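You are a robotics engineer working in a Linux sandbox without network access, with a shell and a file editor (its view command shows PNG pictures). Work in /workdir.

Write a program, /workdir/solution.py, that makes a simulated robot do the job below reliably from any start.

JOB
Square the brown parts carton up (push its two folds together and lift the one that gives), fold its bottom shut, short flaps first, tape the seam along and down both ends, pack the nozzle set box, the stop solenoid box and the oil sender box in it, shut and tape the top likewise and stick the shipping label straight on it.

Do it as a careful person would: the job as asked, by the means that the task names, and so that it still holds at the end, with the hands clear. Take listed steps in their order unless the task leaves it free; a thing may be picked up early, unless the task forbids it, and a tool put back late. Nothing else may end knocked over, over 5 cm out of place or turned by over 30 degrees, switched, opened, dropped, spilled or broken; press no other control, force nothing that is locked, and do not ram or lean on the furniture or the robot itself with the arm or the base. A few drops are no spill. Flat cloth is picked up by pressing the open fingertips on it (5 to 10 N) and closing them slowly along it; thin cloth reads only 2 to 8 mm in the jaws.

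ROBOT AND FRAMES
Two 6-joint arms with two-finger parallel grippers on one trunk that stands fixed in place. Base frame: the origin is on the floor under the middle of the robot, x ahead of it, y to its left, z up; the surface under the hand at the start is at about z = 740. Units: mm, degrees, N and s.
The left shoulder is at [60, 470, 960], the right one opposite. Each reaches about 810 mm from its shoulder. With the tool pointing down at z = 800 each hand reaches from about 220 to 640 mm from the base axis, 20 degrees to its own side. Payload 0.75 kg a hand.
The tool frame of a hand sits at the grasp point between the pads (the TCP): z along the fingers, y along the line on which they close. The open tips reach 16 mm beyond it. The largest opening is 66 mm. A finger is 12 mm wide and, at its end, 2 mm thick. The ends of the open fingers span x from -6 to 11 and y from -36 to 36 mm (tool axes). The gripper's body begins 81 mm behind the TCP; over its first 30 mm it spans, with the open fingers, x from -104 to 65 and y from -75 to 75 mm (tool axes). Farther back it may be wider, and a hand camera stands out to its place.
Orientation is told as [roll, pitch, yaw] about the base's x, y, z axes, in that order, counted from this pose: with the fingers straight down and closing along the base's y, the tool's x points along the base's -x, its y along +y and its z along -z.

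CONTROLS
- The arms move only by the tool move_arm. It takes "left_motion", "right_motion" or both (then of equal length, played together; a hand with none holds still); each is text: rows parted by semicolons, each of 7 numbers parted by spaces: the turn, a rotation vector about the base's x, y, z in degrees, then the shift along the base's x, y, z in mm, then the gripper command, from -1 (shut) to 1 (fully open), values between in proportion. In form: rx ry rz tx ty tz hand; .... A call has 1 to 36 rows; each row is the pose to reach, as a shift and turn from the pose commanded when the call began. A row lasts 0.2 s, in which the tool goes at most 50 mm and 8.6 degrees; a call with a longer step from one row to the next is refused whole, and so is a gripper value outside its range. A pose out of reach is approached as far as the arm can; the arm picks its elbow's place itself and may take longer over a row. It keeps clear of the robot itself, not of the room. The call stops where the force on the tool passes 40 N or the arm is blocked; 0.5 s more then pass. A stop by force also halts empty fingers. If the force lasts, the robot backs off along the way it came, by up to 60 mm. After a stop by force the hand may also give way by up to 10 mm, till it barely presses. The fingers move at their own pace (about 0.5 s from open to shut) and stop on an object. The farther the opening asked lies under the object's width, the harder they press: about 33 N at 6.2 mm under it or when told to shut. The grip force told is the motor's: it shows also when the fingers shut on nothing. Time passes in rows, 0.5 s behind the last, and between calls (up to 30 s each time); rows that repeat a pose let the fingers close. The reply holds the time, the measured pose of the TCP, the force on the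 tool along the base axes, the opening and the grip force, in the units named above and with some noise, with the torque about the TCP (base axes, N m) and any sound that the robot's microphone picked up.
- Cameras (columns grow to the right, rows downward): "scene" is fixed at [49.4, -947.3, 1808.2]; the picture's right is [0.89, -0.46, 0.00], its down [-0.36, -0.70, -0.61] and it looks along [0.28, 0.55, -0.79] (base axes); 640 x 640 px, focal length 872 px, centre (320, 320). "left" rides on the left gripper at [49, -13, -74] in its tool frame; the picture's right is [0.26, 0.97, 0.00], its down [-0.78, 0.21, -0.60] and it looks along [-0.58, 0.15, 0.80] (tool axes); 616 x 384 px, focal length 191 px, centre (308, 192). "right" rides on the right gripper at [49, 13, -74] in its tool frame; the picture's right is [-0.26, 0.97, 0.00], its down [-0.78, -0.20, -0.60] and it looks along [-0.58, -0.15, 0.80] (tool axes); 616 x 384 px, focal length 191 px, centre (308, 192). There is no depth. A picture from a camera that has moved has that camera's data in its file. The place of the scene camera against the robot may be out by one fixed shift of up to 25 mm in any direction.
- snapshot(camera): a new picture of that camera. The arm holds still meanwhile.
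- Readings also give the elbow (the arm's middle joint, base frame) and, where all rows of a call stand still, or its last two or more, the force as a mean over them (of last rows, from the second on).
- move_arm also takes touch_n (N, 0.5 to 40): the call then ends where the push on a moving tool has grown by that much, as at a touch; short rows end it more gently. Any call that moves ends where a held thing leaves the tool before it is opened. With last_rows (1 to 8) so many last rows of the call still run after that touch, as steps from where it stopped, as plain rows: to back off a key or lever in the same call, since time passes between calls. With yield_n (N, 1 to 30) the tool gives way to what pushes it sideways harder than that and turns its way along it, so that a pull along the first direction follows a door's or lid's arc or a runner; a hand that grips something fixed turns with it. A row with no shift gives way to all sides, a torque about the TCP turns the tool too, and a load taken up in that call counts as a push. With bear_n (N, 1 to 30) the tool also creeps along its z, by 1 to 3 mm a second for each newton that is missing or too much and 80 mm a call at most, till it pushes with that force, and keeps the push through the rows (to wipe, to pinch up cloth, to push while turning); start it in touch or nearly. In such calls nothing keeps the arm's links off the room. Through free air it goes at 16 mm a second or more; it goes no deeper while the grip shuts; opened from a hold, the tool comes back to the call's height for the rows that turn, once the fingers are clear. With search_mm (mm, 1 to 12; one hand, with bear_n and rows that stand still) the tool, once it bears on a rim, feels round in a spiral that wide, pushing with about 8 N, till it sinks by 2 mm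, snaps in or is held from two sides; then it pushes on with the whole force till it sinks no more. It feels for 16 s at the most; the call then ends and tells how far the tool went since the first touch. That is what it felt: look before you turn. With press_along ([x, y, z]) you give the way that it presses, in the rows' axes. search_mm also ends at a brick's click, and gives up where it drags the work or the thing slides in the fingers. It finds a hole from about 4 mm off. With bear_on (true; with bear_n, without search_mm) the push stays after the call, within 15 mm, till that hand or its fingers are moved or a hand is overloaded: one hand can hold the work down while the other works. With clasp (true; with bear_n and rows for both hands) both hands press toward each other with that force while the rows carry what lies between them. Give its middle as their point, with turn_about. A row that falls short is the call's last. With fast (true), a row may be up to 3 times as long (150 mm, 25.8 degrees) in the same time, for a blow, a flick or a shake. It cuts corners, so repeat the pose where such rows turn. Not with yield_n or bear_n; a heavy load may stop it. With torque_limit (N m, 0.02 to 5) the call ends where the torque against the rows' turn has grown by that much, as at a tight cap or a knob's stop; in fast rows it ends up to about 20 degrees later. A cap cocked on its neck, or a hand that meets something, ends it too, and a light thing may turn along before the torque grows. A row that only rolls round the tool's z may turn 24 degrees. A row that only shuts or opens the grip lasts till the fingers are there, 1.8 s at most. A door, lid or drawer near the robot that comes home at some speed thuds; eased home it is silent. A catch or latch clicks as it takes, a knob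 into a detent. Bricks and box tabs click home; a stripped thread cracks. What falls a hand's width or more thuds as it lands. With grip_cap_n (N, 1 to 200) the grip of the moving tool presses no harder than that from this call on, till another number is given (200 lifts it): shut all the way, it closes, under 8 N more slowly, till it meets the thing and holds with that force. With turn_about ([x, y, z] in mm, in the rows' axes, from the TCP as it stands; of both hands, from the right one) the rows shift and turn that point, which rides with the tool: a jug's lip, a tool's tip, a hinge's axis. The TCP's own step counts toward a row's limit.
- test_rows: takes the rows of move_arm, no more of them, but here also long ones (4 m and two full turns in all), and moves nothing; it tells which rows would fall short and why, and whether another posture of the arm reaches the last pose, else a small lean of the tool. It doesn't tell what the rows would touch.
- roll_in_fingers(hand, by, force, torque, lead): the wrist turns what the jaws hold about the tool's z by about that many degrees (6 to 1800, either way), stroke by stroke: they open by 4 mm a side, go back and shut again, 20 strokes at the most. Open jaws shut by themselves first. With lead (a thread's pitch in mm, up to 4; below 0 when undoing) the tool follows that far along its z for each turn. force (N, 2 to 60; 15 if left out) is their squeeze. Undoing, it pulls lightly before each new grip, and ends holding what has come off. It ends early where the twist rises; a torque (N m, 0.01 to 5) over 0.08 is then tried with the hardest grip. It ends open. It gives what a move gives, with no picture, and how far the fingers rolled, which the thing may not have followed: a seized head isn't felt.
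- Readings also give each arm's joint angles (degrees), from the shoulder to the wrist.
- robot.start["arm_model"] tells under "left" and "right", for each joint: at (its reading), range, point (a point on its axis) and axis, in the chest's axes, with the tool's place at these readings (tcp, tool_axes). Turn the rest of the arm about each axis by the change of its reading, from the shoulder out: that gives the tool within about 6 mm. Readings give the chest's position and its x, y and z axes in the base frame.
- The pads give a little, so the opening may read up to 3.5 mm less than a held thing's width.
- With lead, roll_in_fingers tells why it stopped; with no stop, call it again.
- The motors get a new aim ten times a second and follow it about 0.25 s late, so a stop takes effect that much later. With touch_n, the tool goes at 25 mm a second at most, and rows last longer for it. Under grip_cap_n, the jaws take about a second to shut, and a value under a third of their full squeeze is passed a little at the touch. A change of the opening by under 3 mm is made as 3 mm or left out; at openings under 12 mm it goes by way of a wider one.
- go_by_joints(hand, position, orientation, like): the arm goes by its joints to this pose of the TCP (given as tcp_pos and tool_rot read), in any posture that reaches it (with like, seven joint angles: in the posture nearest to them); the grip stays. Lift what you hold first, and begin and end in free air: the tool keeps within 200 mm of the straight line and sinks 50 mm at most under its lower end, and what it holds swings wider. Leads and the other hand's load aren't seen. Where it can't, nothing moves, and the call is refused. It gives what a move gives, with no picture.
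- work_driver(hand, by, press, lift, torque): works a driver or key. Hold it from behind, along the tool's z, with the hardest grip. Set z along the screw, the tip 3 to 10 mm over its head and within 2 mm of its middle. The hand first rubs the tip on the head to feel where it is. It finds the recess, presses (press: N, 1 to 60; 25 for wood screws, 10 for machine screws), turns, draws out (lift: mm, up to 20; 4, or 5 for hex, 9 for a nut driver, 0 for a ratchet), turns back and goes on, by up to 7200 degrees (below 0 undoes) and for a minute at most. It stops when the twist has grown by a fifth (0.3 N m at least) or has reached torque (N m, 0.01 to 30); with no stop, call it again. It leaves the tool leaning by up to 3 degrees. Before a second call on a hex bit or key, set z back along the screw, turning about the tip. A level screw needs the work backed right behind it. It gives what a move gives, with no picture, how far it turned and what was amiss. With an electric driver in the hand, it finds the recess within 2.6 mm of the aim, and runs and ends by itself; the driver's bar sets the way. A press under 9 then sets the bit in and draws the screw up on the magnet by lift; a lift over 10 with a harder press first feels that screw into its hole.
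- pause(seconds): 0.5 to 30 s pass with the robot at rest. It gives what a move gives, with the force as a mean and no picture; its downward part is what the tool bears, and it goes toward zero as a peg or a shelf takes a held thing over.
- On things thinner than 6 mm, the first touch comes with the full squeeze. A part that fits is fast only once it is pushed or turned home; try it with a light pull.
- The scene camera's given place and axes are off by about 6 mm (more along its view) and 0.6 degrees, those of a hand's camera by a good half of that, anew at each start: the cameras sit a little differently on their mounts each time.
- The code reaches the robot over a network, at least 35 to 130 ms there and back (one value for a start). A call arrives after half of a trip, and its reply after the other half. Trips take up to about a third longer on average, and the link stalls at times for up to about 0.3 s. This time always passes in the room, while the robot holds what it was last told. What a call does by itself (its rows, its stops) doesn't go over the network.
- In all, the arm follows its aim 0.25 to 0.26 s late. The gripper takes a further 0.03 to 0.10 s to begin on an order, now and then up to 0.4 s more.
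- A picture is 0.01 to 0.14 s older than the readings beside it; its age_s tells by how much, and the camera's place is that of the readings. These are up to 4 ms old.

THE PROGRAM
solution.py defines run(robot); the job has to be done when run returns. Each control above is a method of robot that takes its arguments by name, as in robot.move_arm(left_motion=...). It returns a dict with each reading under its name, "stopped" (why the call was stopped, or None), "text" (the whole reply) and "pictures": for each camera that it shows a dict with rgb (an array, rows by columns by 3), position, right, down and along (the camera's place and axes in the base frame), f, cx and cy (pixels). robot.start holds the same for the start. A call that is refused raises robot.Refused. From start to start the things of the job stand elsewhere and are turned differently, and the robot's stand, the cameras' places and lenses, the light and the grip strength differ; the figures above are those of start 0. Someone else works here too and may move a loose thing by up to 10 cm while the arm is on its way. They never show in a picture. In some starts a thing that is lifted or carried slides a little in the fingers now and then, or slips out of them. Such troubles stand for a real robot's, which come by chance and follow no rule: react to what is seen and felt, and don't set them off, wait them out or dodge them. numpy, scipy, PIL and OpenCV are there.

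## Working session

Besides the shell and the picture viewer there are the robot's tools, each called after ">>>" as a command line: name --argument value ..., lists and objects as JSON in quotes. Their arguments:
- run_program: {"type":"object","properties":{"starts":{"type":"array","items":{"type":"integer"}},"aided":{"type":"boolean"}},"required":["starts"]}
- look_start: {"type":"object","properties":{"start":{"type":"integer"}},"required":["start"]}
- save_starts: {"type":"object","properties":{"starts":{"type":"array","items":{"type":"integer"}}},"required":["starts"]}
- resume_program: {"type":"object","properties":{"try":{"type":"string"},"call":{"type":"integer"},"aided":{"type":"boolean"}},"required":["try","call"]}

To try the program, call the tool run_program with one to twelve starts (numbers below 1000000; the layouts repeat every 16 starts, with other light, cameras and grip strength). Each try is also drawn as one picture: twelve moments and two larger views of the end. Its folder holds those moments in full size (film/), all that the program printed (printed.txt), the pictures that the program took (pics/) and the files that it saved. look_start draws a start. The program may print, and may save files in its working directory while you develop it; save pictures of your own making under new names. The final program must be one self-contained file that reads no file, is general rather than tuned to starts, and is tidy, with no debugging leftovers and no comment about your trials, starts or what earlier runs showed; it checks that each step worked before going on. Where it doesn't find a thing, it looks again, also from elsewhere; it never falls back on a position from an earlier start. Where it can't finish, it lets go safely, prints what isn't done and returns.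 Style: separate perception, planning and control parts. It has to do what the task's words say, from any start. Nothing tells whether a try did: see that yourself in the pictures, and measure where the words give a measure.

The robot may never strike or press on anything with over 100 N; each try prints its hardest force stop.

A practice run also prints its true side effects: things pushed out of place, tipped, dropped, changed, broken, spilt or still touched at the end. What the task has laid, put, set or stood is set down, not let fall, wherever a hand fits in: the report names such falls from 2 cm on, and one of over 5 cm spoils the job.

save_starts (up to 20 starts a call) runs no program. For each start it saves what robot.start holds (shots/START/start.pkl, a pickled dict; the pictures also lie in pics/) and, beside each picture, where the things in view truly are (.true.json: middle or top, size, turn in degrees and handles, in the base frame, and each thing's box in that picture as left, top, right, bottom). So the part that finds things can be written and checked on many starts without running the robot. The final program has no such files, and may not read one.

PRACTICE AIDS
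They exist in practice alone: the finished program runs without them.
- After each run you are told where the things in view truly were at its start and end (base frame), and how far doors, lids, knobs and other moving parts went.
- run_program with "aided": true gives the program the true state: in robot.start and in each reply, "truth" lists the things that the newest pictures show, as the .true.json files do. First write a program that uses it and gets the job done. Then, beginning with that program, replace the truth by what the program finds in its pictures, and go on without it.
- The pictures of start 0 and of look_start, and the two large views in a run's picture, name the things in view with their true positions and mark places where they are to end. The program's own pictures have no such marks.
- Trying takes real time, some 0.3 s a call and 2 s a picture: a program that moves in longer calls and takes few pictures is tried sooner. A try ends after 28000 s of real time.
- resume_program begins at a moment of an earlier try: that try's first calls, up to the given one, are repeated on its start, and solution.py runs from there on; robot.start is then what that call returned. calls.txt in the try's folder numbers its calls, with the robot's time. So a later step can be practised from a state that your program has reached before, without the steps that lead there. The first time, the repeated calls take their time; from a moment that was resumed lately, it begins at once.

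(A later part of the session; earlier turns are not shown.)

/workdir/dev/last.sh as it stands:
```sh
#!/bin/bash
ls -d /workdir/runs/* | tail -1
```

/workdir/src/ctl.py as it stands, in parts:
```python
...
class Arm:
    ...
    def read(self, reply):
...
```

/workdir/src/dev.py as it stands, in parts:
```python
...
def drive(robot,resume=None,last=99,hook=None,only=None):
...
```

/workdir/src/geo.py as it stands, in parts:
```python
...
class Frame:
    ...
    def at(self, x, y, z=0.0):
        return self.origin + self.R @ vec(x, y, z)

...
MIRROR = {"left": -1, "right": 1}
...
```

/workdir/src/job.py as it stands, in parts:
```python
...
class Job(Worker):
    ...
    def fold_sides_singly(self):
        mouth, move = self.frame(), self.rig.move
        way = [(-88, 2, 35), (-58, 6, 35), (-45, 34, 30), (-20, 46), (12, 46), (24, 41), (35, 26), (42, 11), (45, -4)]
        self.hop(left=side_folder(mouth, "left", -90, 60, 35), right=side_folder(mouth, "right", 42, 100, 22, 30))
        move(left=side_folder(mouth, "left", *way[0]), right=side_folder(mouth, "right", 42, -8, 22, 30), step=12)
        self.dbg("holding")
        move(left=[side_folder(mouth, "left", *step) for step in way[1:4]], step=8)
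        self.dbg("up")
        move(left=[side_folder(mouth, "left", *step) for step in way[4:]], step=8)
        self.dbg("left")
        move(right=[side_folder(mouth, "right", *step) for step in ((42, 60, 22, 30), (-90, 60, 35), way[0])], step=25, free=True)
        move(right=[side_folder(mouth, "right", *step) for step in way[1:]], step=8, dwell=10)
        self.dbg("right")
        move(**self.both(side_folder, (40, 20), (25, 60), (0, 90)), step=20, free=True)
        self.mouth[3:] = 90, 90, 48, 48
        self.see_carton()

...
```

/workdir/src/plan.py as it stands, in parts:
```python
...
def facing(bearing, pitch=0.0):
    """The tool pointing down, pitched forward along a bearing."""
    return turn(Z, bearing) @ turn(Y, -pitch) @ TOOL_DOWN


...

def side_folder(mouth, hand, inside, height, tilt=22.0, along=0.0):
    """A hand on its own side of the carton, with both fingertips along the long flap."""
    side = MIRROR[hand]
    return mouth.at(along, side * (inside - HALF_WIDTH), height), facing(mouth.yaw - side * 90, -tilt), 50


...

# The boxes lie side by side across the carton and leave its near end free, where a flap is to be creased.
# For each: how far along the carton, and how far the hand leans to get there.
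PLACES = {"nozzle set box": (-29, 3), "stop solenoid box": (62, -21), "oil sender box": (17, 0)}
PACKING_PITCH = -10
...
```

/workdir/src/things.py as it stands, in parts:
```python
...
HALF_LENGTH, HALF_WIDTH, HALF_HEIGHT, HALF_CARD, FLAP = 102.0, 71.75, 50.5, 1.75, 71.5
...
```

```bash
cd /workdir; cat src/ctl.py src/dev.py; cat dev/mk.sh dev/log.sh
```

```text
# ======================================================================================
# Control
# ======================================================================================

ROWS_PER_CALL, ROW_SHIFT, ROW_TURN = 36, 49.0, 8.4


def between(a, b, share):
    """The pose that lies a share of the way from pose a to pose b."""
    return a[0] + (b[0] - a[0]) * share, from_rotvec(rotvec(b[1] @ a[1].T) * share) @ a[1]


def steps_needed(a, b, shift, angle):
    return max(1, math.ceil(norm(b[0] - a[0]) / shift), math.ceil(norm(rotvec(b[1] @ a[1].T)) / angle))


class Arm:
    """One arm: what it reads, where it is meant to be, and the command that brings it there."""

    def __init__(self, name, reply):
        self.name, self.offsets = name, np.zeros(6)
        self.read(reply)
        self.opening = min(FULL_OPENING, self.width)
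        self.lead = vec(0, 0.1, 0.1, 0, 0, 0)
        self.rebase()

    def read(self, reply):
        R = from_rpy(reply[self.name + "_tool_rot"])
        self.told = vec(*reply[self.name + "_tcp_pos"]) + TIP * R[:, 2], R
        self.force = vec(*reply[self.name + "_ft_force"])
        self.width = reply[self.name + "_gripper_width"]
        angles = reply[self.name + "_joint angles"]
        self.joints = nearest_joints(self.name, *self.told, vec(*angles[:2], *angles[3:])) + self.offsets
        self.p, self.R = forward_kinematics(self.name, self.joints)

    def correct(self, offsets):
        """From now on, poses are true ones: the joints stand by `offsets` off their readings."""
        self.joints, self.offsets = self.joints + offsets - self.offsets, offsets
        self.p, self.R = forward_kinematics(self.name, self.joints)
        self.rebase()

    def command_for(self, q, lead):
        sag, trail = joint_give(q)
        return forward_kinematics(self.name, q - self.offsets - sag + trail * lead)

    def rebase(self):
        """In free air: takes the pose as read for the goal, and infers the command from it."""
        self.goal, self.goal_joints = (self.p, self.R), self.joints
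        self.command = self.command_for(self.joints, self.lead)

    def halted(self):
        """After a stop the robot commands the pose at which it stands."""
        sag, trail = joint_give(self.joints)
        self.lead = np.clip(sag / trail, -1, 1)
        self.goal, self.goal_joints = (self.p, self.R), self.joints
        self.command = self.told

    def aim(self, pose):
        """The command for the next goal: each joint is led by as much as friction holds it back."""
        q = nearest_joints(self.name, *pose, self.goal_joints)
        self.lead = np.clip(self.lead + (q - self.goal_joints) / 0.12, -1, 1)
        self.goal, self.goal_joints = pose, q
        return self.command_for(q, self.lead)

    def lag(self):
        return self.goal[0] - self.p


class Rig:
    """Both arms and the cameras. A waypoint is (position, orientation, opening); None keeps a part."""

    def __init__(self, robot):
        self.robot, self.reply = robot, robot.start
        self.arms = {name: Arm(name, robot.start) for name in HANDS}
        self.left, self.right = self.arms["left"], self.arms["right"]

    def take(self, reply):
        self.reply = reply
        for arm in self.arms.values():
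            arm.read(reply)

    def shoot(self, *cameras):
        arms = {name: (arm.joints - arm.offsets, arm.width) for name, arm in self.arms.items()}
        return [Shot(camera, self.robot.snapshot(camera=camera)["pictures"][camera], arms) for camera in cameras]

    def move(self, left=None, right=None, step=40.0, swing=7.0, dwell=0, free=False, **options):
        """Straight moves through waypoints, `step` mm and `swing` degrees a row. False if stopped."""
        routes = {name: route if isinstance(route, list) else [route]
                  for name, route in (("left", left), ("right", right)) if route is not None}
        last = {name: (*self.arms[name].goal, self.arms[name].opening) for name in routes}
        paths = {name: [] for name in routes}
        for i in range(max(map(len, routes.values()))):
            ends = {}
            for name, route in routes.items():
                given = (*route[min(i, len(route) - 1)], None, None)
                ends[name] = tuple(old if new is None else new for new, old in zip(given, last[name]))
            n = max(steps_needed(last[name], ends[name], step, swing) for name in routes)
            for name, end in ends.items():
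                paths[name] += [(*between(last[name], end, k / n), end[2]) for k in range(1, n + 1)]
            last = ends
        return self.follow({name: path + path[-1:] * dwell for name, path in paths.items()}, free, **options)

    def travel(self, left=None, right=None):
        """A move through free air in which every joint turns evenly."""
        ends = {name: end for name, end in (("left", left), ("right", right)) if end is not None}
        lines, n = {}, 1
        for name, end in ends.items():
            first = self.arms[name].goal_joints
            lines[name] = first, easy_joints(name, end[0], end[1]) - first
            poses = [forward_kinematics(name, first + lines[name][1] * k / 12) for k in range(13)]
            n = max(n, *(steps_needed(a, b, 44 / 12, 7.6 / 12) for a, b in zip(poses, poses[1:])))
        return self.follow({name: [(*forward_kinematics(name, first + change * k / n), ends[name][2])
                                   for k in range(1, n + 1)] for name, (first, change) in lines.items()}, True)

    def settle(self, tolerance=1.5, **poses):
        """In free air: corrects until the hands read the given poses."""
        for _ in range(4):
            if all(norm(self.arms[name].p - pose[0]) < tolerance for name, pose in poses.items()):
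                return
            self.move(free=True, **poses)

    def press(self, hand, pose, way, lag, most=25.0):
        """Moves through a pose and on along a way till the hand trails by `lag`. Gives how far on that was."""
        depth = lag
        while self.move(step=4, dwell=1, **{hand: (pose[0] + depth * way, *pose[1:])}) and depth < most:
            missing = lag - self.arms[hand].lag() @ way
            if missing < 1.5:
                break
            depth += min(missing, lag)
        return depth

    def follow(self, paths, free, **options):
        """Plays rows of poses. Only a stop for something that left the fingers is passed over."""
        while any(paths.values()):
            rows, owners = {name: [] for name in paths}, []
            last = {name: self.arms[name].command for name in paths}
            for i in range(len(next(iter(paths.values())))):
                aims = {name: self.arms[name].aim(path[i][:2]) for name, path in paths.items()}
                n = max(steps_needed(last[name], aims[name], ROW_SHIFT, ROW_TURN) for name in paths)
                for name, aim in aims.items():
                    rows[name] += [(*between(last[name], aim, k / n), paths[name][i][2]) for k in range(1, n + 1)]
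                last, owners = aims, owners + [i] * n
            played = len(owners)
            for first in range(0, len(owners), ROWS_PER_CALL):
                if not self.send({name: part[first:first + ROWS_PER_CALL] for name, part in rows.items()}, options):
                    slip = re.search(r"row (\d+).*left the tool", self.reply["stopped"] or "")
                    if not slip:
                        return False
                    played = min(played, first + int(slip[1]))
                    break
            paths = {name: path[owners[played - 1] + 1:] for name, path in paths.items()}
        if free:
            for name in paths:
                self.arms[name].rebase()
        return True

    def send(self, rows, options):
        motions = {}
        for name, part in rows.items():
            p0, R0 = self.arms[name].command
            motions[name + "_motion"] = ";".join(
                " ".join("%.3f" % v for v in (*rotvec(R @ R0.T), *(p - p0 - TIP * (R - R0)[:, 2]),
                                              2 * opening / FULL_OPENING - 1)) for p, R, opening in part)
        self.take(self.robot.move_arm(**motions, **options))
        done = not self.reply["stopped"] and "out of reach" not in self.reply["text"]
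        for name, part in rows.items():
            arm = self.arms[name]
            arm.command, arm.opening = part[-1][:2], part[-1][2]
            if not done:
                arm.halted()
        return done


# ---- dev only
import pickle, time
np.set_printoptions(precision=1,suppress=True,linewidth=150)
_LOG=open('log.txt','w')
def log(*a):
    _LOG.write(' '.join(str(x) for x in a)+'\n'); _LOG.flush()
def fm(v,k=0): return ','.join('%.*f'%(k,x) for x in v)
_N=[0]; TRUTH={}; _SHOTS=open('shots.pkl','wb')
_send0=Rig.send
def _send(s,rows,options):
    ok=_send0(s,rows,options); _N[0]+=1
    if not ok: log('  STOP#%d'%_N[0],str(s.reply['stopped'])[:70],[l[:160] for l in s.reply['text'].split('\n') if 'out of reach' in l])
    snd=[l for l in s.reply['text'].split('\n') if 'sound' in l.lower() or 'heard' in l.lower()]
    if snd: log('  SND#%d'%_N[0],snd)
    return ok
Rig.send=_send
_aim0=Arm.aim; _W={}
def _aim(s,pose):
    c=_aim0(s,pose); q=s.goal_joints-s.offsets; sl=reach_left(s.name,*pose)
    if (sl<6 or (q<JOINT_RANGE[:,0]+1).any() or (q>JOINT_RANGE[:,1]-1).any()) and _W.get(s.name)!=_N[0]:
        _W[s.name]=_N[0]; log('  IKWARN#%d'%_N[0],s.name,q.round(),round(sl))
    return c
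Arm.aim=_aim
def _shoot(s,*cams):
    arms={n:(a.joints-a.offsets,a.width) for n,a in s.arms.items()}; out=[]
    for c in cams:
        rep=s.robot.snapshot(camera=c); _N[0]+=1; d=rep['pictures'][c]; out.append(Shot(c,d,arms))
        T={t['name'].replace('brown parts ',''):t for t in rep.get('truth',[])}
        for t in T.values(): t['n']=_N[0]
        TRUTH.update(T)
        pickle.dump((_N[0],c,{**d,'rgb':cv2.imencode('.png',d['rgb'])[1]},arms,T),_SHOTS); _SHOTS.flush()
    return out
Rig.shoot=_shoot
def show(r,tag='',hands='lr'):
    o='#%d %s'%(_N[0],tag)
    for a in r.arms.values():
        if a.name[0] in hands: o+=' |%s p%s e%s F%s w%.0f'%(a.name[0],fm(a.p),fm(-a.lag()),fm(a.force),a.width)
    log(o)
def truth(r,cam='scene'):
    if cam: r.shoot(cam)
    return {k:t for k,t in TRUTH.items() if t['n']>=_N[0]-(0 if cam else 2)}
def state(r,cam='scene',watch=('carton',)):
    T=truth(r,cam); o=[]
    for n,t in T.items():
        if 'now' in t and ('flap' in n and abs(t['now'])>2 or 'left wall' in n): o.append('%s=%.0f'%(''.join(w[0] for w in n.split()[1:]),t['now']))
    for n in watch:
        if n in T: o.append('%s(%d,%d,%d)y%dt%d'%(n.split()[-1].upper(),*T[n]['centre'],T[n]['yaw'],T[n]['tilt']))
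    log('    ',' '.join(sorted(o))); return T

def _dbg(s,tag='',cam='scene'):
    show(s.rig,tag); state(s.rig,cam)
Worker.dbg=_dbg
def _wrap(cls,name,after=None):
    f=getattr(cls,name)
    def g(s,*a,**k):
        r=f(s,*a,**k); log('#%d'%_N[0],name,*[x for x in a if isinstance(x,(str,Hold))],'->',r,after(s,*a) if after else ''); return r
    setattr(cls,name,g)
TN={CARTON:'carton',GUN:'blue tape gun',LABEL:'shipping label'}
def perr(s,name,*a):
    t=TRUTH.get(TN.get(name,name)); p=s.poses.get(name)
    if t is None or p is None: return str(p)
    return '%s err %s,%.0f'%(fm(p),fm(p[:2]-t['centre'][:2]),wrap(p[2]-t['yaw']-90*(name==LABEL),180))
_wrap(Worker,'locate',perr); _wrap(Worker,'still_there',perr)
_wrap(Worker,'survey',lambda s:' | '.join(n[:3]+' '+perr(s,n) for n in s.poses))
_wrap(Job,'take_box',lambda s,n,h:'w%.0f'%s.rig.arms[h.hand].width)
import sys, types
_M=sys.modules['sol']=types.ModuleType('sol')
for _k,_c in list(globals().items()):
    if isinstance(_c,type) and _c.__module__==__name__: _c.__module__='sol'; setattr(_M,_k,_c)
def true_carton(s):
    n=max(t['n'] for t in TRUTH.values()); T={k:t for k,t in TRUTH.items() if t['n']>=n-2}
    W={k.split()[1]:vec(*t['centre']) for k,t in T.items() if k.endswith('wall')}
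    if 'carton' in T: W['front']=vec(*T['carton']['centre'])
    o=''
    if 'front' in W and 'back' in W: o='%s,%.0f'%(fm(((W['front']+W['back'])/2)[:2]),wrap(heading(W['front']-W['back'])+90,180))
    elif 'left' in W and 'right' in W: o='%s,%.0f'%(fm(((W['left']+W['right'])/2)[:2]),wrap(heading(W['left']-W['right']),180))
    side='bottom' if s.top>900 else 'top'
    return o+' '+' '.join(sorted('%s=%.0f'%(k.split()[1][0],t['now']) for k,t in T.items() if side+' flap' in k or k.endswith('left wall')))
_wrap(Job,'see_carton',lambda s:'carton %s true %s'%(fm(s.mouth),true_carton(s)))
def gun_err(s):
    g=TRUTH.get('blue tape gun')
    if not g or 'handles' not in g: return
    a=s.right; G=a.R@s.gun.axes; o=a.p+a.R@(s.gun.roller-s.gun.axes@GUN_ROLLER); c=vec(*g['centre']); d=vec(*g['handles'][0])-c; m=s.frame()
    log('  gun err centre',fm((o-c)@m.R,1),'handle',fm((o+G@vec(-93,-17.5,0)-c-d)@m.R,1),'age',_N[0]-g['n'])
def roll_dbg(s,step):
    m=s.frame(); a=s.right; T=truth(s.rig); g=T.get('blue tape gun'); o=''
    if g and 'handles' in g:
        c=m.local(vec(*g['centre'])); d=m.local(vec(*g['handles'][0]))-c
        lean=math.degrees(math.atan2(d[0],d[2]))+10.66; side=math.degrees(math.asin(d[1]/94.6))
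        G=turn(X,-side)@np.column_stack([-Z,X,-Y])@turn(Z,-lean); o='true %s lean %.0f side %.0f'%(fm(c+G@GUN_ROLLER),lean,side)
    log('#%d'%_N[0],fm(step),'read',fm(m.local(a.p+a.R@s.gun.roller)),o,'F',fm(a.force@m.R),'C',fm(m.local(vec(*T['carton']['centre']))) if 'carton' in T else '')
def box_dbg(s):
    m=s.frame(); log('  boxes',*['%s(%s)y%dt%d'%(n[:4],fm(m.local(vec(*TRUTH[n]['centre']))),wrap(TRUTH[n]['yaw']-m.yaw-90,180),TRUTH[n]['tilt']) for n in BOXES if n in TRUTH and n not in s.poses])
def drive(robot,resume=None,last=99,hook=None,only=None):
    import traceback
    job=Job(robot); first=0
    if resume:
        run,first=resume; d=pickle.load(open('/workdir/runs/%s/ck%d.pkl'%(run,first),'rb'))
        _N[0]=d.pop('_N'); job.__dict__.update(d); job.rig.robot=robot; job.rig.reply=robot.start
    if hook: hook(job)
    steps=job.steps()
    if only: steps=steps[:first]+[(f.__name__,functools.partial(f,job)) for f in only]
    for i in range(first,len(steps)+1):
        job.rig.robot=None; rep=job.rig.reply; job.rig.reply=None
        pickle.dump({**job.__dict__,'_N':_N[0]},open('ck%d.pkl'%i,'wb')); job.rig.robot=robot; job.rig.reply=rep
        log('== ck%d @%d t=%s'%(i,_N[0],rep.get('t')),steps[i][0] if i<len(steps) else 'END')
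        if i>last or i==len(steps): break
        try: steps[i][1]()
        except Unfinished as e: log('UNFINISHED',e); break
        except Exception: log(traceback.format_exc()[-900:]); break
    return job
#!/bin/bash
# build an experiment: stdin is appended to the libs
cd /workdir; cat src/geo.py src/things.py src/see.py src/plan.py src/ctl.py $(ls src/job.py 2>/dev/null) src/dev.py "$@" - > solution.py; python3 -m py_compile solution.py
#!/bin/bash
D=${1:-$(/workdir/dev/last.sh)}; awk '/^     /{sub(/^ +/," ");printf "%s",$0;next}{printf "\n%s",$0}END{print ""}' $D/log.txt
```

```bash
cd /workdir; cat src/things.py; sed -n 1,149p src/geo.py | grep -n "^def \|^class \|^[A-Z_, ]* = " 
```

```text
# ======================================================================================
# Shapes. A solid is convex and given by its corners; a model maps parameters to (colour, solid) pairs.
# ======================================================================================

TABLE = 740.0
HALF_LENGTH, HALF_WIDTH, HALF_HEIGHT, HALF_CARD, FLAP = 102.0, 71.75, 50.5, 1.75, 71.5
UPRIGHT_TOP = TABLE + 2 * (HALF_HEIGHT + HALF_CARD)
UPTURNED_TOP = UPRIGHT_TOP + FLAP - HALF_CARD
CARTON, GUN, LABEL = "carton", "tape gun", "label"
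BOXES = {"nozzle set box": ("yellow", 105, 40, 32), "stop solenoid box": ("green", 85, 50, 45),
         "oil sender box": ("orange", 60, 40, 40)}
GUN_LEVEL, GUN_ROLLER, GUN_ROLL, GUN_GRIP = 769.0, vec(141.5, -52, 0), vec(37, 7, 0), vec(-40, -17.5, 0)
LABEL_LEVEL, LABEL_HALF_LENGTH, LABEL_HALF_WIDTH = 815.0, 50.0, 31.0


def block(xs, ys, zs):
    return np.array([(x, y, z) for x in xs for y in ys for z in zs], float)


def rod(a, b, radius, sides=8):
    axis = unit(b - a)
    across = unit(np.cross(axis, X if abs(axis[0]) < 0.8 else Y))
    angles = np.linspace(0, 2 * np.pi, sides, endpoint=False)[:, None]
    ring = radius * (np.cos(angles) * across + np.sin(angles) * np.cross(axis, across))
    return np.vstack([a + ring, b + ring])


def placed(solid, origin, R):
    return origin + solid @ R.T


def on_table(parts, x, y, yaw, z=0.0):
    R = turn(Z, yaw)
    return [(colour, placed(solid, vec(x, y, z), R)) for colour, solid in parts]


def filled(solids):
    """Points spread through convex solids."""
    clouds = []
    for solid in solids:
        a, b = np.triu_indices(len(solid), 1)
        clouds += [solid] + [solid[a] + share * (solid[b] - solid[a]) for share in (0.25, 0.5, 0.75)]
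    points = np.vstack(clouds)
    return points[np.unique(np.round(points / 8), axis=0, return_index=True)[1]]


def finger_wedges(opening):
    """The pointed ends of the fingers, in the tool's axes from the point between the fingertips."""
    wedge = np.vstack([block((-2.3, 8.4), (0, 2), (-0.4,)), block((-11.4, 26.7), (0, 19.3), (-70,))]) + Y * opening / 2
    return [wedge, wedge * (1, -1, 1)]


def finger_solids(opening):
    finger = np.vstack([block((-5, 11), (-1, 4), (1,)), block((-14, 23), (-1, 28), (-48,)),
                        block((-18, 26), (-1, 42), (-80,))]) + Y * opening / 2
    return [finger, finger * (1, -1, 1)]


HAND_BODY = [block((-35, 25), (-75, 75), (-135, -97)), block((0, 70), (-28, 28), (-150, -92)),
             block((-122, -30), (-25, 25), (-170, -118)), rod(vec(0, 0, -130), vec(0, 0, -230), 42)]


def arm_solids(hand, p, R, opening):
    q = inverse_kinematics(hand, p, R)
    swivel = turn(Z, MIRROR[hand] * q[0]) @ turn(Y, q[1])
    elbow = SHOULDER[hand] + swivel @ vec(sin(ELBOW_BEND), 0, cos(ELBOW_BEND)) * UPPER_ARM
    links = [rod(SHOULDER[hand] - 130 * Z, SHOULDER[hand] + 30 * Z, 75), rod(SHOULDER[hand], elbow, 50),
             rod(elbow - 45 * swivel[:, 1], elbow + 45 * swivel[:, 1], 65), rod(elbow, p - WRIST_TO_TIP * R[:, 2], 45)]
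    return links + [placed(solid, p, R) for solid in HAND_BODY + finger_solids(opening)]


def box_model(name):
    colour, length, width, height = BOXES[name]
    parts = [(colour, block((-length / 2, length / 2), (-width / 2, width / 2), (0, height)))]
    return lambda v: on_table(parts, *v, TABLE)


GUN_PARTS = [("blue", block((-153, -23), (-30, -5), (-15, 15))),
             ("card", rod(GUN_ROLL - 24 * Z, GUN_ROLL + 24 * Z, 54.5, 20)),
             ("card", np.array([(x, y, z) for x, y in ((85, 31), (84, 30), (130, -57)) for z in (-24, 24)], float))]

GUN_PLATE = np.array([(x, y, z) for x, y in ((-39, -34), (142, -52), (147, -45), (70, 26), (-39, 22)) for z in (-29, -26)], float)


def gun_model(v):
    return on_table(GUN_PARTS, *v, GUN_LEVEL)


def gun_in_hand(slip):
    """The gun's origin and axes in the tool's frame. It hangs with its handle against the camera's stalk."""
    axes = from_rotvec(slip[3:]) @ (turn(Y, -38) @ TOOL_DOWN).T
    return slip[:3] - axes @ GUN_GRIP - TIP * Z, axes


def held_gun_model(slip):
    return [(colour, placed(solid, *gun_in_hand(slip))) for colour, solid in GUN_PARTS + [(None, GUN_PLATE)]]


LABEL_SHEET = block((-LABEL_HALF_LENGTH, LABEL_HALF_LENGTH), (-LABEL_HALF_WIDTH, LABEL_HALF_WIDTH), (0,))
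FEEDER = block((-27, 93), (-59, 59), (TABLE - LABEL_LEVEL, 0))


def label_model(level):
    """From the label's middle; x points away from its free end."""
    return lambda v: on_table([("white", LABEL_SHEET)], *v, level)


FLAT_SOLIDS = [block((-99, 241), (-50, 50), (1, 9)), block((-97, 39), (-118.5, 118.5), (5, 9)),
               block((43, 239), (-122, 122), (8, 11)), block((-97, 99), (-122, 122), (0, 3.5))]


def flat_carton(v):
    """From the middle of the wall that lies underneath; x runs from the fold that stays to the one that lifts."""
    return on_table([("card", solid) for solid in FLAT_SOLIDS], *v, TABLE)


def carton_solids(upper, lower, corner=90.0):
    """Walls and flaps about the carton's middle, z along the tube. Flaps go by their side: +x, -x, +y, -y."""
    slant = vec(cos(corner), sin(corner), 0)
    sides = [(X * HALF_LENGTH, slant, HALF_WIDTH, HALF_HEIGHT - 3.5), (slant * HALF_WIDTH, -X, HALF_LENGTH, HALF_HEIGHT)]
    solids = []
    for i, (middle, along, half, crease) in enumerate(sides):
        for j, sign in enumerate((1, -1)):
            outward = sign * np.cross(along, Z)
            wall = block((-half, half), (-HALF_CARD, HALF_CARD), (-crease, crease))
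            solids.append(placed(wall, sign * middle, np.column_stack([along, outward, Z])))
            for up, angle in ((Z, upper[2 * i + j]), (-Z, lower[2 * i + j])):
                flap = block((3 - half, half - 3), (-HALF_CARD, HALF_CARD), (0, FLAP))
                axes = [along, outward * cos(angle) + up * sin(angle), up * cos(angle) - outward * sin(angle)]
                solids.append(placed(flap, sign * middle + up * crease, np.column_stack(axes)))
    return solids


OPEN, SHUT = (0, 0, 0, 0), (90, 90, 90, 90)


def lying_carton(v):
    """Placed like the flat carton, and opened to the angle v[3]."""
    middle = vec(HALF_WIDTH * cos(v[3]), 0, HALF_CARD + HALF_WIDTH * sin(v[3]))
    solids = [placed(solid, middle, turn(X, 90)) for solid in carton_solids(OPEN, OPEN, v[3])]
    return on_table([("card", solid) for solid in solids], *v[:3], TABLE)


def standing_carton(top):
    """Parameters: the place, the heading of the long side and the angles of the four upper flaps."""
    lower = SHUT if top == UPRIGHT_TOP else OPEN
    return lambda v: on_table([("card", solid) for solid in carton_solids(v[3:7], lower)], *v[:3],
                              top - HALF_HEIGHT - HALF_CARD)


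def tipped_carton(v):
    """On an end wall, with the shut bottom towards its x."""
    solids = [solid @ turn(Y, -90).T for solid in carton_solids(OPEN, SHUT)]
    return on_table([("card", solid) for solid in solids], *v, TABLE + HALF_LENGTH + HALF_CARD)
16:X, Y, Z = np.eye(3)
17:TOOL_DOWN = np.diag([-1.0, 1.0, -1.0])
20:def vec(*values):
24:def norm(v):
28:def unit(v):
32:def sin(degrees):
36:def cos(degrees):
40:def heading(v):
44:def wrap(angle, period=360.0):
48:def from_rotvec(w):
52:def rotvec(R):
56:def turn(axis, degrees):
60:def from_rpy(rpy):
64:def tool_axes(fingers, closing):
71:class Frame:
93:HANDS = ("left", "right")
94:SHOULDER = {"left": vec(60, 470, 960), "right": vec(60, -470, 960)}
95:MIRROR = {"left": -1, "right": 1}
96:UPPER_ARM, FOREARM, ELBOW_BEND = 305.9, 300.0, 11.31
97:TIP = 16.0
98:WRIST_TO_TIP = 199.8 + TIP
99:JOINT_RANGE = np.array([[-175, 175], [-104, 70], [2, 178], [-175, 175], [-105, 126], [-175, 175]], float)
100:FULL_OPENING = 66.0
103:def reach_left(hand, p, R):
108:def inverse_kinematics(hand, p, R, flipped=False):
117:    M = (turn(Z, math.degrees(q1)) @ turn(Y, math.degrees(q2 + q3))).T @ R
125:def easy_joints(hand, p, R):
131:def nearest_joints(hand, p, R, near):
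136:def forward_kinematics(hand, q):
138:    R = turn(Z, m * q[0]) @ turn(Y, q[1])
140:    R = R @ turn(Y, q[2])
142:    R = R @ turn(Z, m * q[3]) @ turn(Y, q[4]) @ turn(Z, m * q[5])
146:def joint_give(q):
```

```bash
cd /workdir; dev/log.sh runs/089_start2 | cut -c1-260 | sed -n '/ck14/,$p' | head -70
```

```text
== ck14 @247 t=351.4 nozzle set box
#251 locate nozzle set box -> None 224,266,66 err 0,6,0
hold nozzle set box Hold(hand='left', flip=0, pitch=np.float64(-10.0), roll=9, offset=17.5) 6.3
#255 still_there nozzle set box left -> True 224,265,66 err -0,5,-0
#260 take_box nozzle set box Hold(hand='left', flip=0, pitch=np.float64(-10.0), roll=9, offset=17.5) -> True w41
#268 in |l p304,8,783 e-2,1,-2 F1,-0,1 w41 |r p296,-401,1008 e-3,-2,-1 F1,0,-1 w66 CARTON(370,27,792)y-22t90 bbf=90 btf=-62 fbf=90 ftf=-73 lw=88 rbf=91
#270 set |l p304,7,767 e-2,1,2 F2,1,7 w41 |r p296,-401,1008 e-3,-2,-1 F2,0,-0 w66 CARTON(369,24,792)y-22t90 bbf=90 btf=-62 fbf=90 ftf=-86 lw=88 rbf=91
#277 see_carton -> None carton 348,-37,-21,2,-0,-59,-63 true 344,-44,-20 b=-62 f=-62 l=0 l=88 r=-0
  boxes nozz(-59,3,-82)y0t0
== ck15 @277 t=389.5 stop solenoid box
#281 locate stop solenoid box -> None 308,179,91 err 1,6,1
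hold stop solenoid box Hold(hand='left', flip=0, pitch=np.float64(-10.0), roll=0, offset=14.166666666666666) 0.0
#285 still_there stop solenoid box left -> True 308,179,90 err 1,6,0
#290 take_box stop solenoid box Hold(hand='left', flip=0, pitch=np.float64(-10.0), roll=0, offset=14.166666666666666) -> True w50
#296 in |l p346,-21,792 e-2,1,5 F1,-2,-2 w50 |r p297,-405,1011 e-2,-1,-0 F2,0,-1 w66 CARTON(369,24,792)y-22t90 bbf=90 btf=-62 fbf=90 ftf=-62 lw=88 rbf=91
#298 set |l p348,-20,774 e-0,3,6 F1,2,3 w50 |r p297,-405,1011 e-2,-1,-0 F2,0,-0 w66 CARTON(368,20,792)y-22t90 bbf=90 btf=-62 fbf=90 ftf=-74 lw=88 rbf=91
#305 see_carton -> None carton 347,-41,-21,2,-0,-60,-62 true 342,-47,-21 b=-62 f=-62 l=0 l=88 r=-0
  boxes nozz(-63,2,-82)y0t0 stop(-7,1,-78)y0t0
== ck16 @305 t=423.6 oil sender box
#309 locate oil sender box -> None 335,287,160 err 0,6,0
hold oil sender box Hold(hand='left', flip=0, pitch=np.float64(-10.0), roll=0, offset=10.0) 0.0
#313 still_there oil sender box left -> True 335,286,160 err -0,5,0
#317 take_box oil sender box Hold(hand='left', flip=0, pitch=np.float64(-10.0), roll=0, offset=10.0) -> True w39
#324 in |l p401,-50,789 e1,2,1 F0,-1,2 w39 |r p297,-402,1008 e-3,-2,-1 F1,-0,-0 w66 CARTON(368,20,792)y-22t90 bbf=90 btf=-62 fbf=90 ftf=-67 lw=88 rbf=91
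#326 set |l p404,-51,778 e4,0,9 F0,0,7 w39 |r p297,-402,1008 e-3,-2,-1 F3,1,0 w66 CARTON(368,20,792)y-22t90 bbf=90 btf=-62 fbf=90 ftf=-77 lw=88 rbf=91
#333 see_carton -> None carton 344,-39,-22,1,-0,-60,-62 true 340,-45,-21 b=-62 f=-62 l=0 l=88 r=-1
  boxes nozz(-62,2,-82)y0t0 stop(-8,2,-78)y0t0 oil (61,0,-78)y-3t0
== ck17 @333 t=463.2 ends
#336 beside |l p223,-15,888 e-0,-0,-0 F1,-1,2 w5 |r p463,-62,890 e-0,-0,-0 F2,2,2 w5 CARTON(365,22,792)y-23t90 bbf=90 btf=-62 fbf=90 ftf=-62 lbf=90 lw=88 rbf=90
#338 over |l p247,-27,858 e-1,-2,4 F-4,9,4 w60 |r p444,-55,859 e4,-1,5 F3,-0,6 w60 CARTON(365,22,792)y-23t90 btf=-62 fbf=90 ftf=-62 lbf=90 ltf=72 lw=88 rbf=90 rtf=65
#340 down |l p249,-27,821 e1,-2,5 F1,-1,6 w60 |r p441,-51,821 e2,3,5 F2,1,7 w60 CARTON(365,22,792)y-23t90 btf=-62 fbf=90 ftf=-62 lbf=90 ltf=121 lw=88 rbf=90 rtf=121
#343 pinched |l p270,-60,818 e-1,-1,4 F-6,8,4 w25 |r p455,-77,818 e2,1,3 F6,5,-0 w26 CARTON(382,-8,792)y-21t90 btf=-62 fbf=90 ftf=-62 lbf=90 ltf=139 lw=88 rbf=90 rtf=136
#346 ends |l p262,-57,936 e-0,-0,-0 F0,1,-2 w60 |r p465,-84,937 e-0,-0,-0 F-1,-1,-4 w60 CARTON(382,-8,792)y-21t90 btf=-62 fbf=90 ftf=-62 lbf=90 ltf=84 lw=88 rbf=90 rtf=82
== ck18 @347 t=488.3 sides
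#351 holding |l p416,81,844 e-0,-1,-2 F2,0,2 w50 |r p381,-108,839 e1,-1,2 F2,3,3 w50 CARTON(382,-8,792)y-21t90 btf=-62 fbf=90 ftf=-62 lbf=90 ltf=84 lw=88 rbf=90 rtf=94
#353 up |l p398,19,891 e5,1,0 F-4,8,-1 w50 |r p380,-108,837 e0,-2,1 F0,1,4 w50 CARTON(382,-8,792)y-21t90 btf=-62 fbf=90 ftf=-14 lbf=90 ltf=84 lw=88 rbf=90 rtf=96
#355 left |l p377,-39,841 e6,4,1 F1,4,5 w50 |r p380,-109,836 e-0,-3,-0 F-2,-1,2 w50 CARTON(366,-52,792)y-20t90 btf=-62 fbf=90 ftf=-5 lbf=90 ltf=84 lw=88 rbf=90 rtf=98
#358 right |l p377,-41,841 e5,2,0 F2,6,8 w50 |r p352,-92,838 e-1,1,-3 F0,-3,2 w50 CARTON(365,-53,792)y-20t90 btf=-62 fbf=90 ftf=-6 lbf=90 ltf=89 lw=88 rbf=90 rtf=82
#365 see_carton -> None carton 345,-117,-19,65,46,-8,-48 true 342,-122,-18 b=-62 f=-8 l=84 l=88 r=82
== ck19 @365 t=523.8 gun
```

```bash
cd /workdir; python3 - <<'EOF'
import re
p=open('src/plan.py').read()
p=p.replace('''# The boxes lie side by side across the carton and leave its near end free, where a flap is to be creased.
# For each: how far along the carton, and how far the hand leans to get there.
PLACES = {"nozzle set box": (-29, 3), "stop solenoid box": (62, -21), "oil sender box": (17, 0)}''','''# The boxes lie side by side across the carton. For each: how far along it, and how far the hand leans to get there.
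PLACES = {"nozzle set box": (-55, 19), "stop solenoid box": (0, 0), "oil sender box": (53, -18)}''')
p=p.replace('''def side_folder(mouth, hand, inside, height, tilt=22.0, along=0.0):
    """A hand on its own side of the carton, with both fingertips along the long flap."""
    side = MIRROR[hand]
    return mouth.at(along, side * (inside - HALF_WIDTH), height), facing(mouth.yaw - side * 90, -tilt), 50''','''def side_folder(mouth, hand, inside, height, tilt=22.0, opening=50.0):
    """A hand on its own side of the carton, with both fingertips along the long flap."""
    side = MIRROR[hand]
    return mouth.at(0, side * (inside - HALF_WIDTH), height), facing(mouth.yaw - side * 90, -tilt), opening''')
open('src/plan.py','w').write(p)
j=open('src/job.py').read()
j=j.replace('''right=side_folder(mouth, "right", 42, 100, 22, 30))''','''right=side_folder(mouth, "right", 42, 100, 22, 66))''')
j=j.replace('''right=side_folder(mouth, "right", 42, -8, 22, 30), step=12)''','''right=side_folder(mouth, "right", 42, -16, 22, 66), step=12)''')
j=j.replace('''((42, 60, 22, 30), (-90, 60, 35), way[0])''','''((42, 60), (-90, 60, 35), way[0])''')
open('src/job.py','w').write(j)
EOF
sed -n 1,40p dev/fake.py; cat dev/stubs.py; cat dev/vis.py
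dev/mk.sh <<'EOF'
def run(robot): drive(robot,resume=('089_start2',18))
EOF
```

```text
"""Kinematic dry run of solution.py with perception stubbed: catches crashes and poses out of range."""
import sys,os,json,tempfile,numpy as np
os.chdir(tempfile.mkdtemp())
src=open('/workdir/solution.py').read(); G={'__name__':'solx'}; exec(compile(src,'solution.py','exec'),G); globals().update({k:v for k,v in G.items() if not k.startswith('__')})
LAY=json.load(open('/workdir/dev/lay.json'))
def lay(k):
    L=LAY[str(k)]; return {CARTON:vec(*L['carton']),GUN:vec(*L['blue tape gun']),LABEL:vec(*L['shipping label'])+(0,0,90),**{n:vec(*L[n]) for n in BOXES}}
class Fake:
    class Refused(Exception): pass
    def __init__(s):
        s.c={'left':(vec(354,17,1027),TOOL_DOWN),'right':(vec(435,-392,988),TOOL_DOWN)}; s.w={'left':66,'right':66}; s.t=0; s.q={h:inverse_kinematics(h,s.c[h][0]+16*s.c[h][1][:,2],s.c[h][1]) for h in HANDS}; s.a={h:s.q[h]+joint_give(s.q[h])[0] for h in HANDS}; s.start=s.rep()
    def rep(s):
        r={'stopped':None,'text':'','t':round(s.t),'pictures':{}}
        for h in HANDS:
            q=s.a[h]; p,R=forward_kinematics(h,q)
            r.update({h+'_tcp_pos':p-16*R[:,2],h+'_tool_rot':Rotation.from_matrix(R@TOOL_DOWN).as_euler('xyz',degrees=True),h+'_ft_force':[0,0,0],h+'_gripper_width':s.w[h],h+'_joint angles':[*q[:2],0,*q[2:]]})
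        return r
    def move_arm(s,left_motion=None,right_motion=None,**o):
        for h,m in (('left',left_motion),('right',right_motion)):
            if not m: continue
            rows=np.array([[float(x) for x in r.split()] for r in m.split(';')]); p0,R0=s.c[h]; assert len(rows)<=36
            for r in rows:
                s.c[h]=p0+r[3:6],from_rotvec(r[:3])@R0; s.q[h]=nearest_joints(h,s.c[h][0]+16*s.c[h][1][:,2],s.c[h][1],s.q[h])
                sag,tr=joint_give(s.q[h]); s.a[h]=np.clip(s.a[h],s.q[h]+sag-tr,s.q[h]+sag+tr)
            s.w[h]=(rows[-1,6]+1)*33
        s.t+=0.2*len(rows)+.5; return s.rep()
    def pause(s,seconds): return s.rep()
exec(open('/workdir/dev/stubs.py').read())
for k in [int(a) for a in sys.argv[1:]] or range(16):
    LAYOUT=k; G['_LOG']=open('log.txt','w'); G['_N'][0]=0; drive(Fake())
    L=open('log.txt').read().split('\n'); bad=[l.strip() for l in L if not l.startswith(('==','#','tube','carton','tipped','  boxes')) and l.strip()]
    bad=[re.sub(r'np.float64|Hold|hand=.left., |offset=[\d.]+|flip=|pitch=|roll=|hold | set| box|\.0\b','',re.sub(r' +',' ',re.sub(r'(\.\d)\d+',r'\1',l))) for l in bad]
    print(k,[l for l in L if l.startswith('==')][-1],'takes',sum('take_box' in l for l in L),*bad[:9],sep=' | ')
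def _survey(s): s.poses=lay(LAYOUT)
Worker.survey=_survey
Worker.still_there=lambda s,*a:True
Worker.dbg=lambda s,*a,**k:None
Worker.pictures=lambda s,*c:[]
Job.holds_box=lambda s,*a:True
_loc=Worker.locate
Worker.locate=lambda s,n:s.hop(**side_views(vec(*s.poses[n][:2],TABLE)))
G['find_tube']=lambda p,g:g[-1]
G['find_standing_carton']=lambda p,t,g:g
G['true_carton']=lambda s:''
G['show']=lambda *a,**k:None

class _F:
    def __init__(s,m,g,*a,**k): s.values=np.array(g,float); s.sigma=s.values*0; s.matched=s.seen=[100]; s.agreement=1
G['Fit']=_F
G['roll_dbg']=lambda *a:None
G['find_held_gun']=lambda p:np.zeros(6)
G['find_tipped_carton']=lambda p,g:g
import pickle,json,glob,sys,time,os
for _n in ('geo','things','see','plan'): exec(compile(open('/workdir/src/%s.py'%_n).read(),_n+'.py','exec'))
np.set_printoptions(precision=1,suppress=True,linewidth=170)
def load(run):
    out=[]
    with open(f'/workdir/runs/{run}/shots.pkl','rb') as f:
        while True:
            try: n,c,d,arms,T=pickle.load(f)
            except EOFError: return out
            d['rgb']=cv2.imdecode(d['rgb'],1); s=Shot(c,d,arms); s.n=n; s.T=T; out.append(s)
def alltruth(S):
    T={}
    for s in S: T.update(s.T)
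    return T
def draw(P,parts,err=None,scale=1,hid=True,im=None,col=None):
    if im is None:
        im=cv2.resize(P.rgb[:,:,::-1].clip(0,255).astype(np.uint8),None,fx=scale,fy=scale,interpolation=cv2.INTER_CUBIC)
        if hid:
            cs,_=cv2.findContours(P.hidden,cv2.RETR_LIST,cv2.CHAIN_APPROX_SIMPLE); cv2.drawContours(im,[(c*scale).astype(np.int32) for c in cs],-1,(255,0,255),1)
    if parts:
        a,b,bl,pts,nr,cols=outline_samples(P,parts,err,3)
        for c in set(cols):
            k=cols==c; off,seen=edge_offsets(P,c,pts[k],nr[k],3)
            for p,o,s in zip(pts[k],off,seen):
                if np.abs(p).max()<3000: cv2.circle(im,tuple(pixel((p+.5)*scale-.5).tolist()),10,col or ((0,255,0) if abs(o)<2.5 else (0,0,255) if s else (255,128,0)),-1,cv2.LINE_AA,4)
    return im
def tile(ims,cols,out='/tmp/m.png',scale=1):
    h=max(i.shape[0] for i in ims); w=max(i.shape[1] for i in ims)
    ims=[np.pad(i,((0,h-i.shape[0]),(0,w-i.shape[1]),(0,0))) for i in ims]
    while len(ims)%cols: ims.append(ims[0]*0)
    im=np.vstack([np.hstack(ims[i:i+cols]) for i in range(0,len(ims),cols)])
    cv2.imwrite(out,cv2.resize(im,None,fx=scale,fy=scale,interpolation=cv2.INTER_AREA))
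pv=lambda t:vec(*t['centre'][:2],t['yaw'])
def ck(run,i):
    import types
    exec(compile(open('/workdir/src/ctl.py').read(),'ctl.py','exec'),globals())
    M=sys.modules['sol']=types.ModuleType('sol')
    for k,c in list(globals().items()):
        if isinstance(c,type): setattr(M,k,c)
    return types.SimpleNamespace(**pickle.load(open(f'/workdir/runs/{run}/ck{i}.pkl','rb')))
```

>>> resume_program --try "089_start2" --call 347 --aided true

```text
start 2: the program ran to its end; ended at 625 s after 100 calls; force stops 0; side effects: none; picture: runs/091_start2/film.png
truly, at the start (base frame, mm): brown parts carton middle [390.0, -63.0, 742.0], turned -94.0 degrees; nozzle set box middle [224.0, 260.0, 756.0], turned 66.0 degrees; brown parts carton inside top [346.0, -60.0, 813.0], turned -94.0 degrees; stop solenoid box middle [317.0, 104.0, 762.0], turned -113.0 degrees; oil sender box middle [335.0, 281.0, 760.0], turned -20.0 degrees; shipping label middle [449.0, 228.0, 815.0], turned -58.0 degrees; label feeder middle [477.0, 245.0, 777.0], turned -58.0 degrees; brown parts carton left bottom flap middle [310.0, -28.0, 748.0], turned to 0.0 degrees (shut 90.0, open 0.0); brown parts carton front bottom flap middle [304.0, -57.0, 742.0], turned to 0.0 degrees (shut 90.0, open 0.0); brown parts carton back bottom flap middle [294.0, -197.0, 751.0], turned to 0.0 degrees (shut 90.0, open 0.0); brown parts carton left wall middle [393.0, -33.0, 748.0], turned to 2.0 degrees (shut 90.0, open 0.0); brown parts carton back wall middle [381.0, -203.0, 751.0], turned to 178.0 degrees (shut 90.0, open 0.0); brown parts carton left top flap middle [475.0, -39.0, 748.0], turned to 0.0 degrees (shut 90.0, open 0.0); brown parts carton front top flap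 middle [477.0, -70.0, 742.0], turned to 0.0 degrees (shut 90.0, open 0.0); brown parts carton back top flap middle [467.0, -209.0, 751.0], turned to 0.0 degrees (shut 90.0, open 0.0)
truly, at the end (base frame, mm): brown parts carton middle [383.0, -9.0, 792.0], turned -21.0 degrees; shipping label middle [449.0, 228.0, 815.0], turned -58.0 degrees; brown parts carton back top flap middle [348.0, -111.0, 843.0], turned to 90.4 degrees (shut 90.0, open 0.0); brown parts carton left top flap middle [298.0, -51.0, 839.0], turned to 90.0 degrees (shut 90.0, open 0.0); brown parts carton front top flap middle [370.0, -42.0, 843.0], turned to 90.3 degrees (shut 90.0, open 0.0); brown parts carton back wall middle [335.0, -144.0, 792.0], turned to 91.7 degrees (shut 90.0, open 0.0); brown parts carton left wall middle [264.0, -40.0, 792.0], turned to 88.3 degrees (shut 90.0, open 0.0); brown parts carton right top flap middle [421.0, -101.0, 839.0], turned to 90.0 degrees (shut 90.0, open 0.0); brown parts carton right wall middle [454.0, -113.0, 792.0], turned to 88.3 degrees (shut 90.0, open 0.0); label feeder middle [477.0, 245.0, 777.0], turned -58.0 degrees; blue tape gun middle [407.0, -504.0, 769.0], turned 25.0 degrees
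truly, parts that move: brown parts carton left bottom flap turns from 90 (shut) to 0 (open) degrees: 0 at the start, 0 to 91.7 on the way, 89.7 at the end; brown parts carton front bottom flap turns from 90 (shut) to 0 (open) degrees: 0 at the start, 0 to 90.4 on the way, 90 at the end; brown parts carton back bottom flap turns from 90 (shut) to 0 (open) degrees: 0 at the start, 0 to 90.1 on the way, 90 at the end; brown parts carton left wall turns from 90 (shut) to 0 (open) degrees: 2 at the start, 2 to 88.3 on the way, 88.3 at the end; brown parts carton back wall turns from 90 (shut) to 0 (open) degrees: 178 at the start, 91.7 to 178 on the way, 91.7 at the end; brown parts carton left top flap turns from 90 (shut) to 0 (open) degrees: 0 at the start, 0 to 139.2 on the way, 90 at the end; brown parts carton front top flap turns from 90 (shut) to 0 (open) degrees: 0 at the start, -86.2 to 90.7 on the way, 90.3 at the end; brown parts carton back top flap turns from 90 (shut) to 0 (open) degrees: 0 at the start, -62.5 to 90.4 on the way, 90.4 at the end
```

```bash
cd /workdir; dev/log.sh | cut -c1-230; ls runs/091_start2 runs/091_start2/film
```

```text
== ck18 @347 t=488.4 sides
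#351 holding |l p416,80,844 e-1,-2,-2 F1,0,3 w50 |r p353,-97,832 e1,-1,3 F2,0,4 w66 CARTON(382,-8,792)y-21t90 bbf=90 btf=-62 fbf=90 ftf=-62 ltf=99 lw=88 rbf=90 rtf=99
#353 up |l p398,19,891 e4,1,0 F-5,8,-1 w50 |r p353,-97,831 e1,-1,2 F1,1,3 w66 CARTON(382,-8,792)y-21t90 bbf=90 btf=-62 fbf=90 ftf=-14 ltf=100 lw=88 rbf=90 rtf=100
#355 left |l p374,-43,847 e3,-0,6 F1,4,8 w50 |r p353,-98,830 e1,-2,1 F0,0,4 w66 CARTON(382,-8,792)y-21t90 bbf=90 btf=-62 fbf=90 ftf=91 lbf=90 ltf=100 lw=88 rbf=90 rtf=100
#358 right |l p374,-43,847 e3,-0,6 F-0,6,11 w51 |r p354,-92,845 e2,1,5 F-2,-6,9 w50 CARTON(382,-8,792)y-21t90 bbf=90 btf=90 fbf=90 ftf=90 lbf=90 ltf=90 lw=88 rbf=90 rtf=90
#365 see_carton -> None carton 362,-71,-21,76,90,46,39 true 358,-76,-19 b=39 f=44 l=88 l=88 r=88
== ck19 @365 t=524.6 gun
#369 still_there tape gun right -> True 409,-508,27 err 4,4,1
#373 gun |l p298,330,1011 e-1,2,0 F3,-2,2 w66 |r p385,-540,753 e1,-0,-1 F-3,-0,3 w22 CARTON(382,-8,792)y-21t90 bbf=90 btf=39 ftf=44 ltf=88 lw=88 rbf=90 rtf=88
gunfit [  2.2  -0.8   4.2   0.9 -26.   -1.6] [1.2 1.7 0.9 0.9 0.3 0.6] [38, 48, 63, 35] [51, 61, 78, 41]
  gun err centre 2.6,5.9,-0.8 handle -0.8,5.5,-2.5 age 0
== ck20 @384 t=548.8 tape1
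#388 held |l p337,-62,853 e3,-2,22 F-6,3,23 w60 |r p490,-104,1089 e0,1,1 F-4,-1,-5 w22 CARTON(383,-8,792)y-21t90 bbf=90 btf=90 ftf=90 rtf=90
#391 134,-46,10 read 136,-0,-47 true 130,-7,-45 lean 11 side 0 F 1,1,-2 C -3,66,-52
  SND#392 ['heard: rip, snap, rip']
#393 85,-50,10 read 100,-2,-51 true 114,-6,-57 lean 2 side -1 F 9,4,-6 C -2,65,-52
  SND#394 ['heard: snap, rip']
#395 100,22,5 read 100,0,20 true 97,-2,18 lean 5 side -1 F 6,4,-5 C -2,65,-52
  SND#396 ['heard: rip']
#397 85,-3,0 read 83,9,14 true 77,4,12 lean 1 side -3 F 1,2,7 C -2,65,-52
  SND#398 ['heard: rip, rip']
#399 25,-3,0 read 26,7,14 true 22,1,12 lean 1 side -2 F 5,4,3 C -2,65,-52
#402 edge |l p406,-44,853 e-0,-4,18 F1,-0,12 w40 |r p422,-82,1036 e-1,-0,17 F4,1,2 w22 CARTON(383,-9,792)y-21t90 bbf=90 btf=90 ftf=90 ltf=90 lw=88 rtf=90
== ck21 @403 t=580.5 tape2
  IKWARN#404 right [ 50.  -0. 124. 190.  23. -13.] 270
  STOP#405 None ['right hand out of reach, approached as far as the arm can: row 3 (row 3: joint 4 at its end (1 is at the shoulder); short by 14.0 mm and 4.0 degrees)']
  IKWARN#405 right [ 48.  -0. 126. 178.  25.  -2.] 275
  STOP#406 None ['right hand out of reach, approached as far as the arm can: row 2 (row 2: joint 4 at its end (1 is at the shoulder); short by 12.0 mm and 4.0 degrees)']
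#407 32,22,-55 read 25,-4,18 true 16,-30,17 lean -6 side 4 F 3,6,-5 C -2,65,-52
  IKWARN#407 right [ 48.  -0. 126. 177.  26.  -2.] 280
  STOP#408 None ['right hand out of reach, approached as far as the arm can: row 8 (row 8: joint 4 at its end (1 is at the shoulder); short by 8.0 mm and 2.0 degrees)']
#409 -30,-20,-50 read 30,-4,15 true 25,-24,13 lean -18 side 2 F 1,3,-2 C -2,65,-52
  IKWARN#409 right [ 51.  -0. 130. 177.  33. -12.] 296
  STOP#410 None ['right hand out of reach, approached as far as the arm can: row 3 (row 3: joint 4 at its end (1 is at the shoulder); short by 7.0 mm and 1.0 degrees)']
#411 -85,-20,-50 read 27,-3,15 true 20,-21,12 lean -19 side 1 F 2,3,-0 C -2,65,-52
  IKWARN#411 right [ 52.  -0. 131. 177.  34. -14.] 300
  STOP#412 None ['right hand out of reach, approached as far as the arm can: row 3 (row 3: joint 4 at its end (1 is at the shoulder); short by 6.0 mm and 1.0 degrees)']
#413 -130,-20,-56 read 24,-2,15 true 19,-18,12 lean -20 side 0 F 1,4,1 C -2,65,-52
  IKWARN#413 right [ 53.  -0. 132. 177.  35. -15.] 303
  STOP#414 None ['right hand out of reach, approached as far as the arm can: row 3 (row 3: joint 4 at its end (1 is at the shoulder); short by 6.0 mm and 1.0 degrees)']
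#415 -98,-20,-56 read 22,-1,15 true 16,-16,12 lean -22 side -0 F 1,3,1 C -2,65,-52
  IKWARN#415 right [ 54.  -0. 132. 177.  36. -17.] 306
  STOP#416 None ['right hand out of reach, approached as far as the arm can: row 3 (row 3: joint 4 at its end (1 is at the shoulder); short by 7.0 mm and 1.0 degrees)']
#417 -98,-58,-54 read 20,-1,15 true 15,-14,12 lean -24 side -1 F 1,4,3 C -2,65,-52
  IKWARN#417 right [ 54.  -0. 133. 176.  38. -18.] 311
  STOP#418 None ['right hand out of reach, approached as far as the arm can: row 2 (row 2: joint 4 at its end (1 is at the shoulder); short by 7.0 mm and 1.0 degrees)']
#419 -98,-58,-42 read 18,-1,16 true 14,-15,12 lean -25 side -1 F 2,2,3 C -2,65,-52
  IKWARN#419 right [ 55.  -0. 134. 177.  39. -19.] 313
  STOP#420 None ['right hand out of reach, approached as far as the arm can: row 3 (row 3: joint 4 at its end (1 is at the shoulder); short by 7.0 mm and 1.0 degrees)']
  SND#420 ['heard: rip']
#421 -100,-60,-32 read 10,2,16 true 4,-8,12 lean -25 side -3 F 1,1,6 C -2,65,-52
  IKWARN#421 right [ 56.  -0. 134. 176.  40. -19.] 315
  STOP#422 None ['right hand out of reach, approached as far as the arm can: row 4 (row 4: joint 4 at its end (1 is at the shoulder); short by 7.0 mm and 1.0 degrees)']
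#423 -104,-64,-22 read 2,6,15 true -1,-5,12 lean -27 side -3 F 1,0,9 C -2,65,-52
  IKWARN#423 right [ 57.   0. 135. 177.  41. -20.] 317
  STOP#424 None ['right hand out of reach, approached as far as the arm can: row 3 (row 3: joint 4 at its end (1 is at the shoulder); short by 6.0 mm and 1.0 degrees)']
#425 -135,-64,-22 read -3,8,13 true -1,-3,12 lean -29 side -4 F 3,1,9 C -2,65,-52
  IKWARN#425 right [ 61.  -1. 135. 180.  39. -24.] 317
  STOP#426 None ['right hand out of reach, approached as far as the arm can: row 1 (row 1: joint 4 at its end (1 is at the shoulder); short by 23.0 mm and 1.0 degrees)']
#427 -145,70,-30 read -9,6,11 true -3,-2,11 lean -30 side -4 F 1,1,5 C -2,65,-52
== ck22 @428 t=599.4 back
  IKWARN#430 right [ 59.  -3. 132. 181.  34. -21.] 306
  STOP#431 None ['right hand out of reach, approached as far as the arm can: row 1 (row 1: joint 4 at its end (1 is at the shoulder); short by 29.0 mm and 3.0 degrees)']
  SND#431 ['heard: rip']
  IKWARN#431 right [ 57.  -4. 131. 180.  30. -16.] 300
  STOP#432 None ['right hand out of reach, approached as far as the arm can: row 2 (row 2: joint 4 at its end (1 is at the shoulder); short by 11.0 mm and 2.0 degrees)']
  SND#433 ['heard: snap']
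#436 laid |l p297,329,1010 e-2,2,-0 F3,-2,-0 w66 |r p385,-536,754 e1,3,1 F-3,-2,7 w22 CARTON(383,-9,792)y-21t90 btf=90 ftf=90 ltf=90 lw=88 rtf=90
#442 still_there tape gun right -> True 411,-500,26 err 4,4,1
#447 see_carton -> None carton 362,-72,-21,85,84,108,85 true 359,-76,-20 b=90 f=90 l=88 l=90 r=90
== ck23 @447 t=624.7 END
runs/091_start2:
calls.txt
ck18.pkl
ck19.pkl
ck20.pkl
ck21.pkl
ck22.pkl
ck23.pkl
film
film.png
log.txt
pics
printed.txt
shots.pkl
solution.py

runs/091_start2/film:
00_352s.png
01_413s.png
02_488s.png
03_505s.png
04_529s.png
05_555s.png
06_565s.png
07_585s.png
08_590s.png
09_593s.png
10_598s.png
11_625s.png
```

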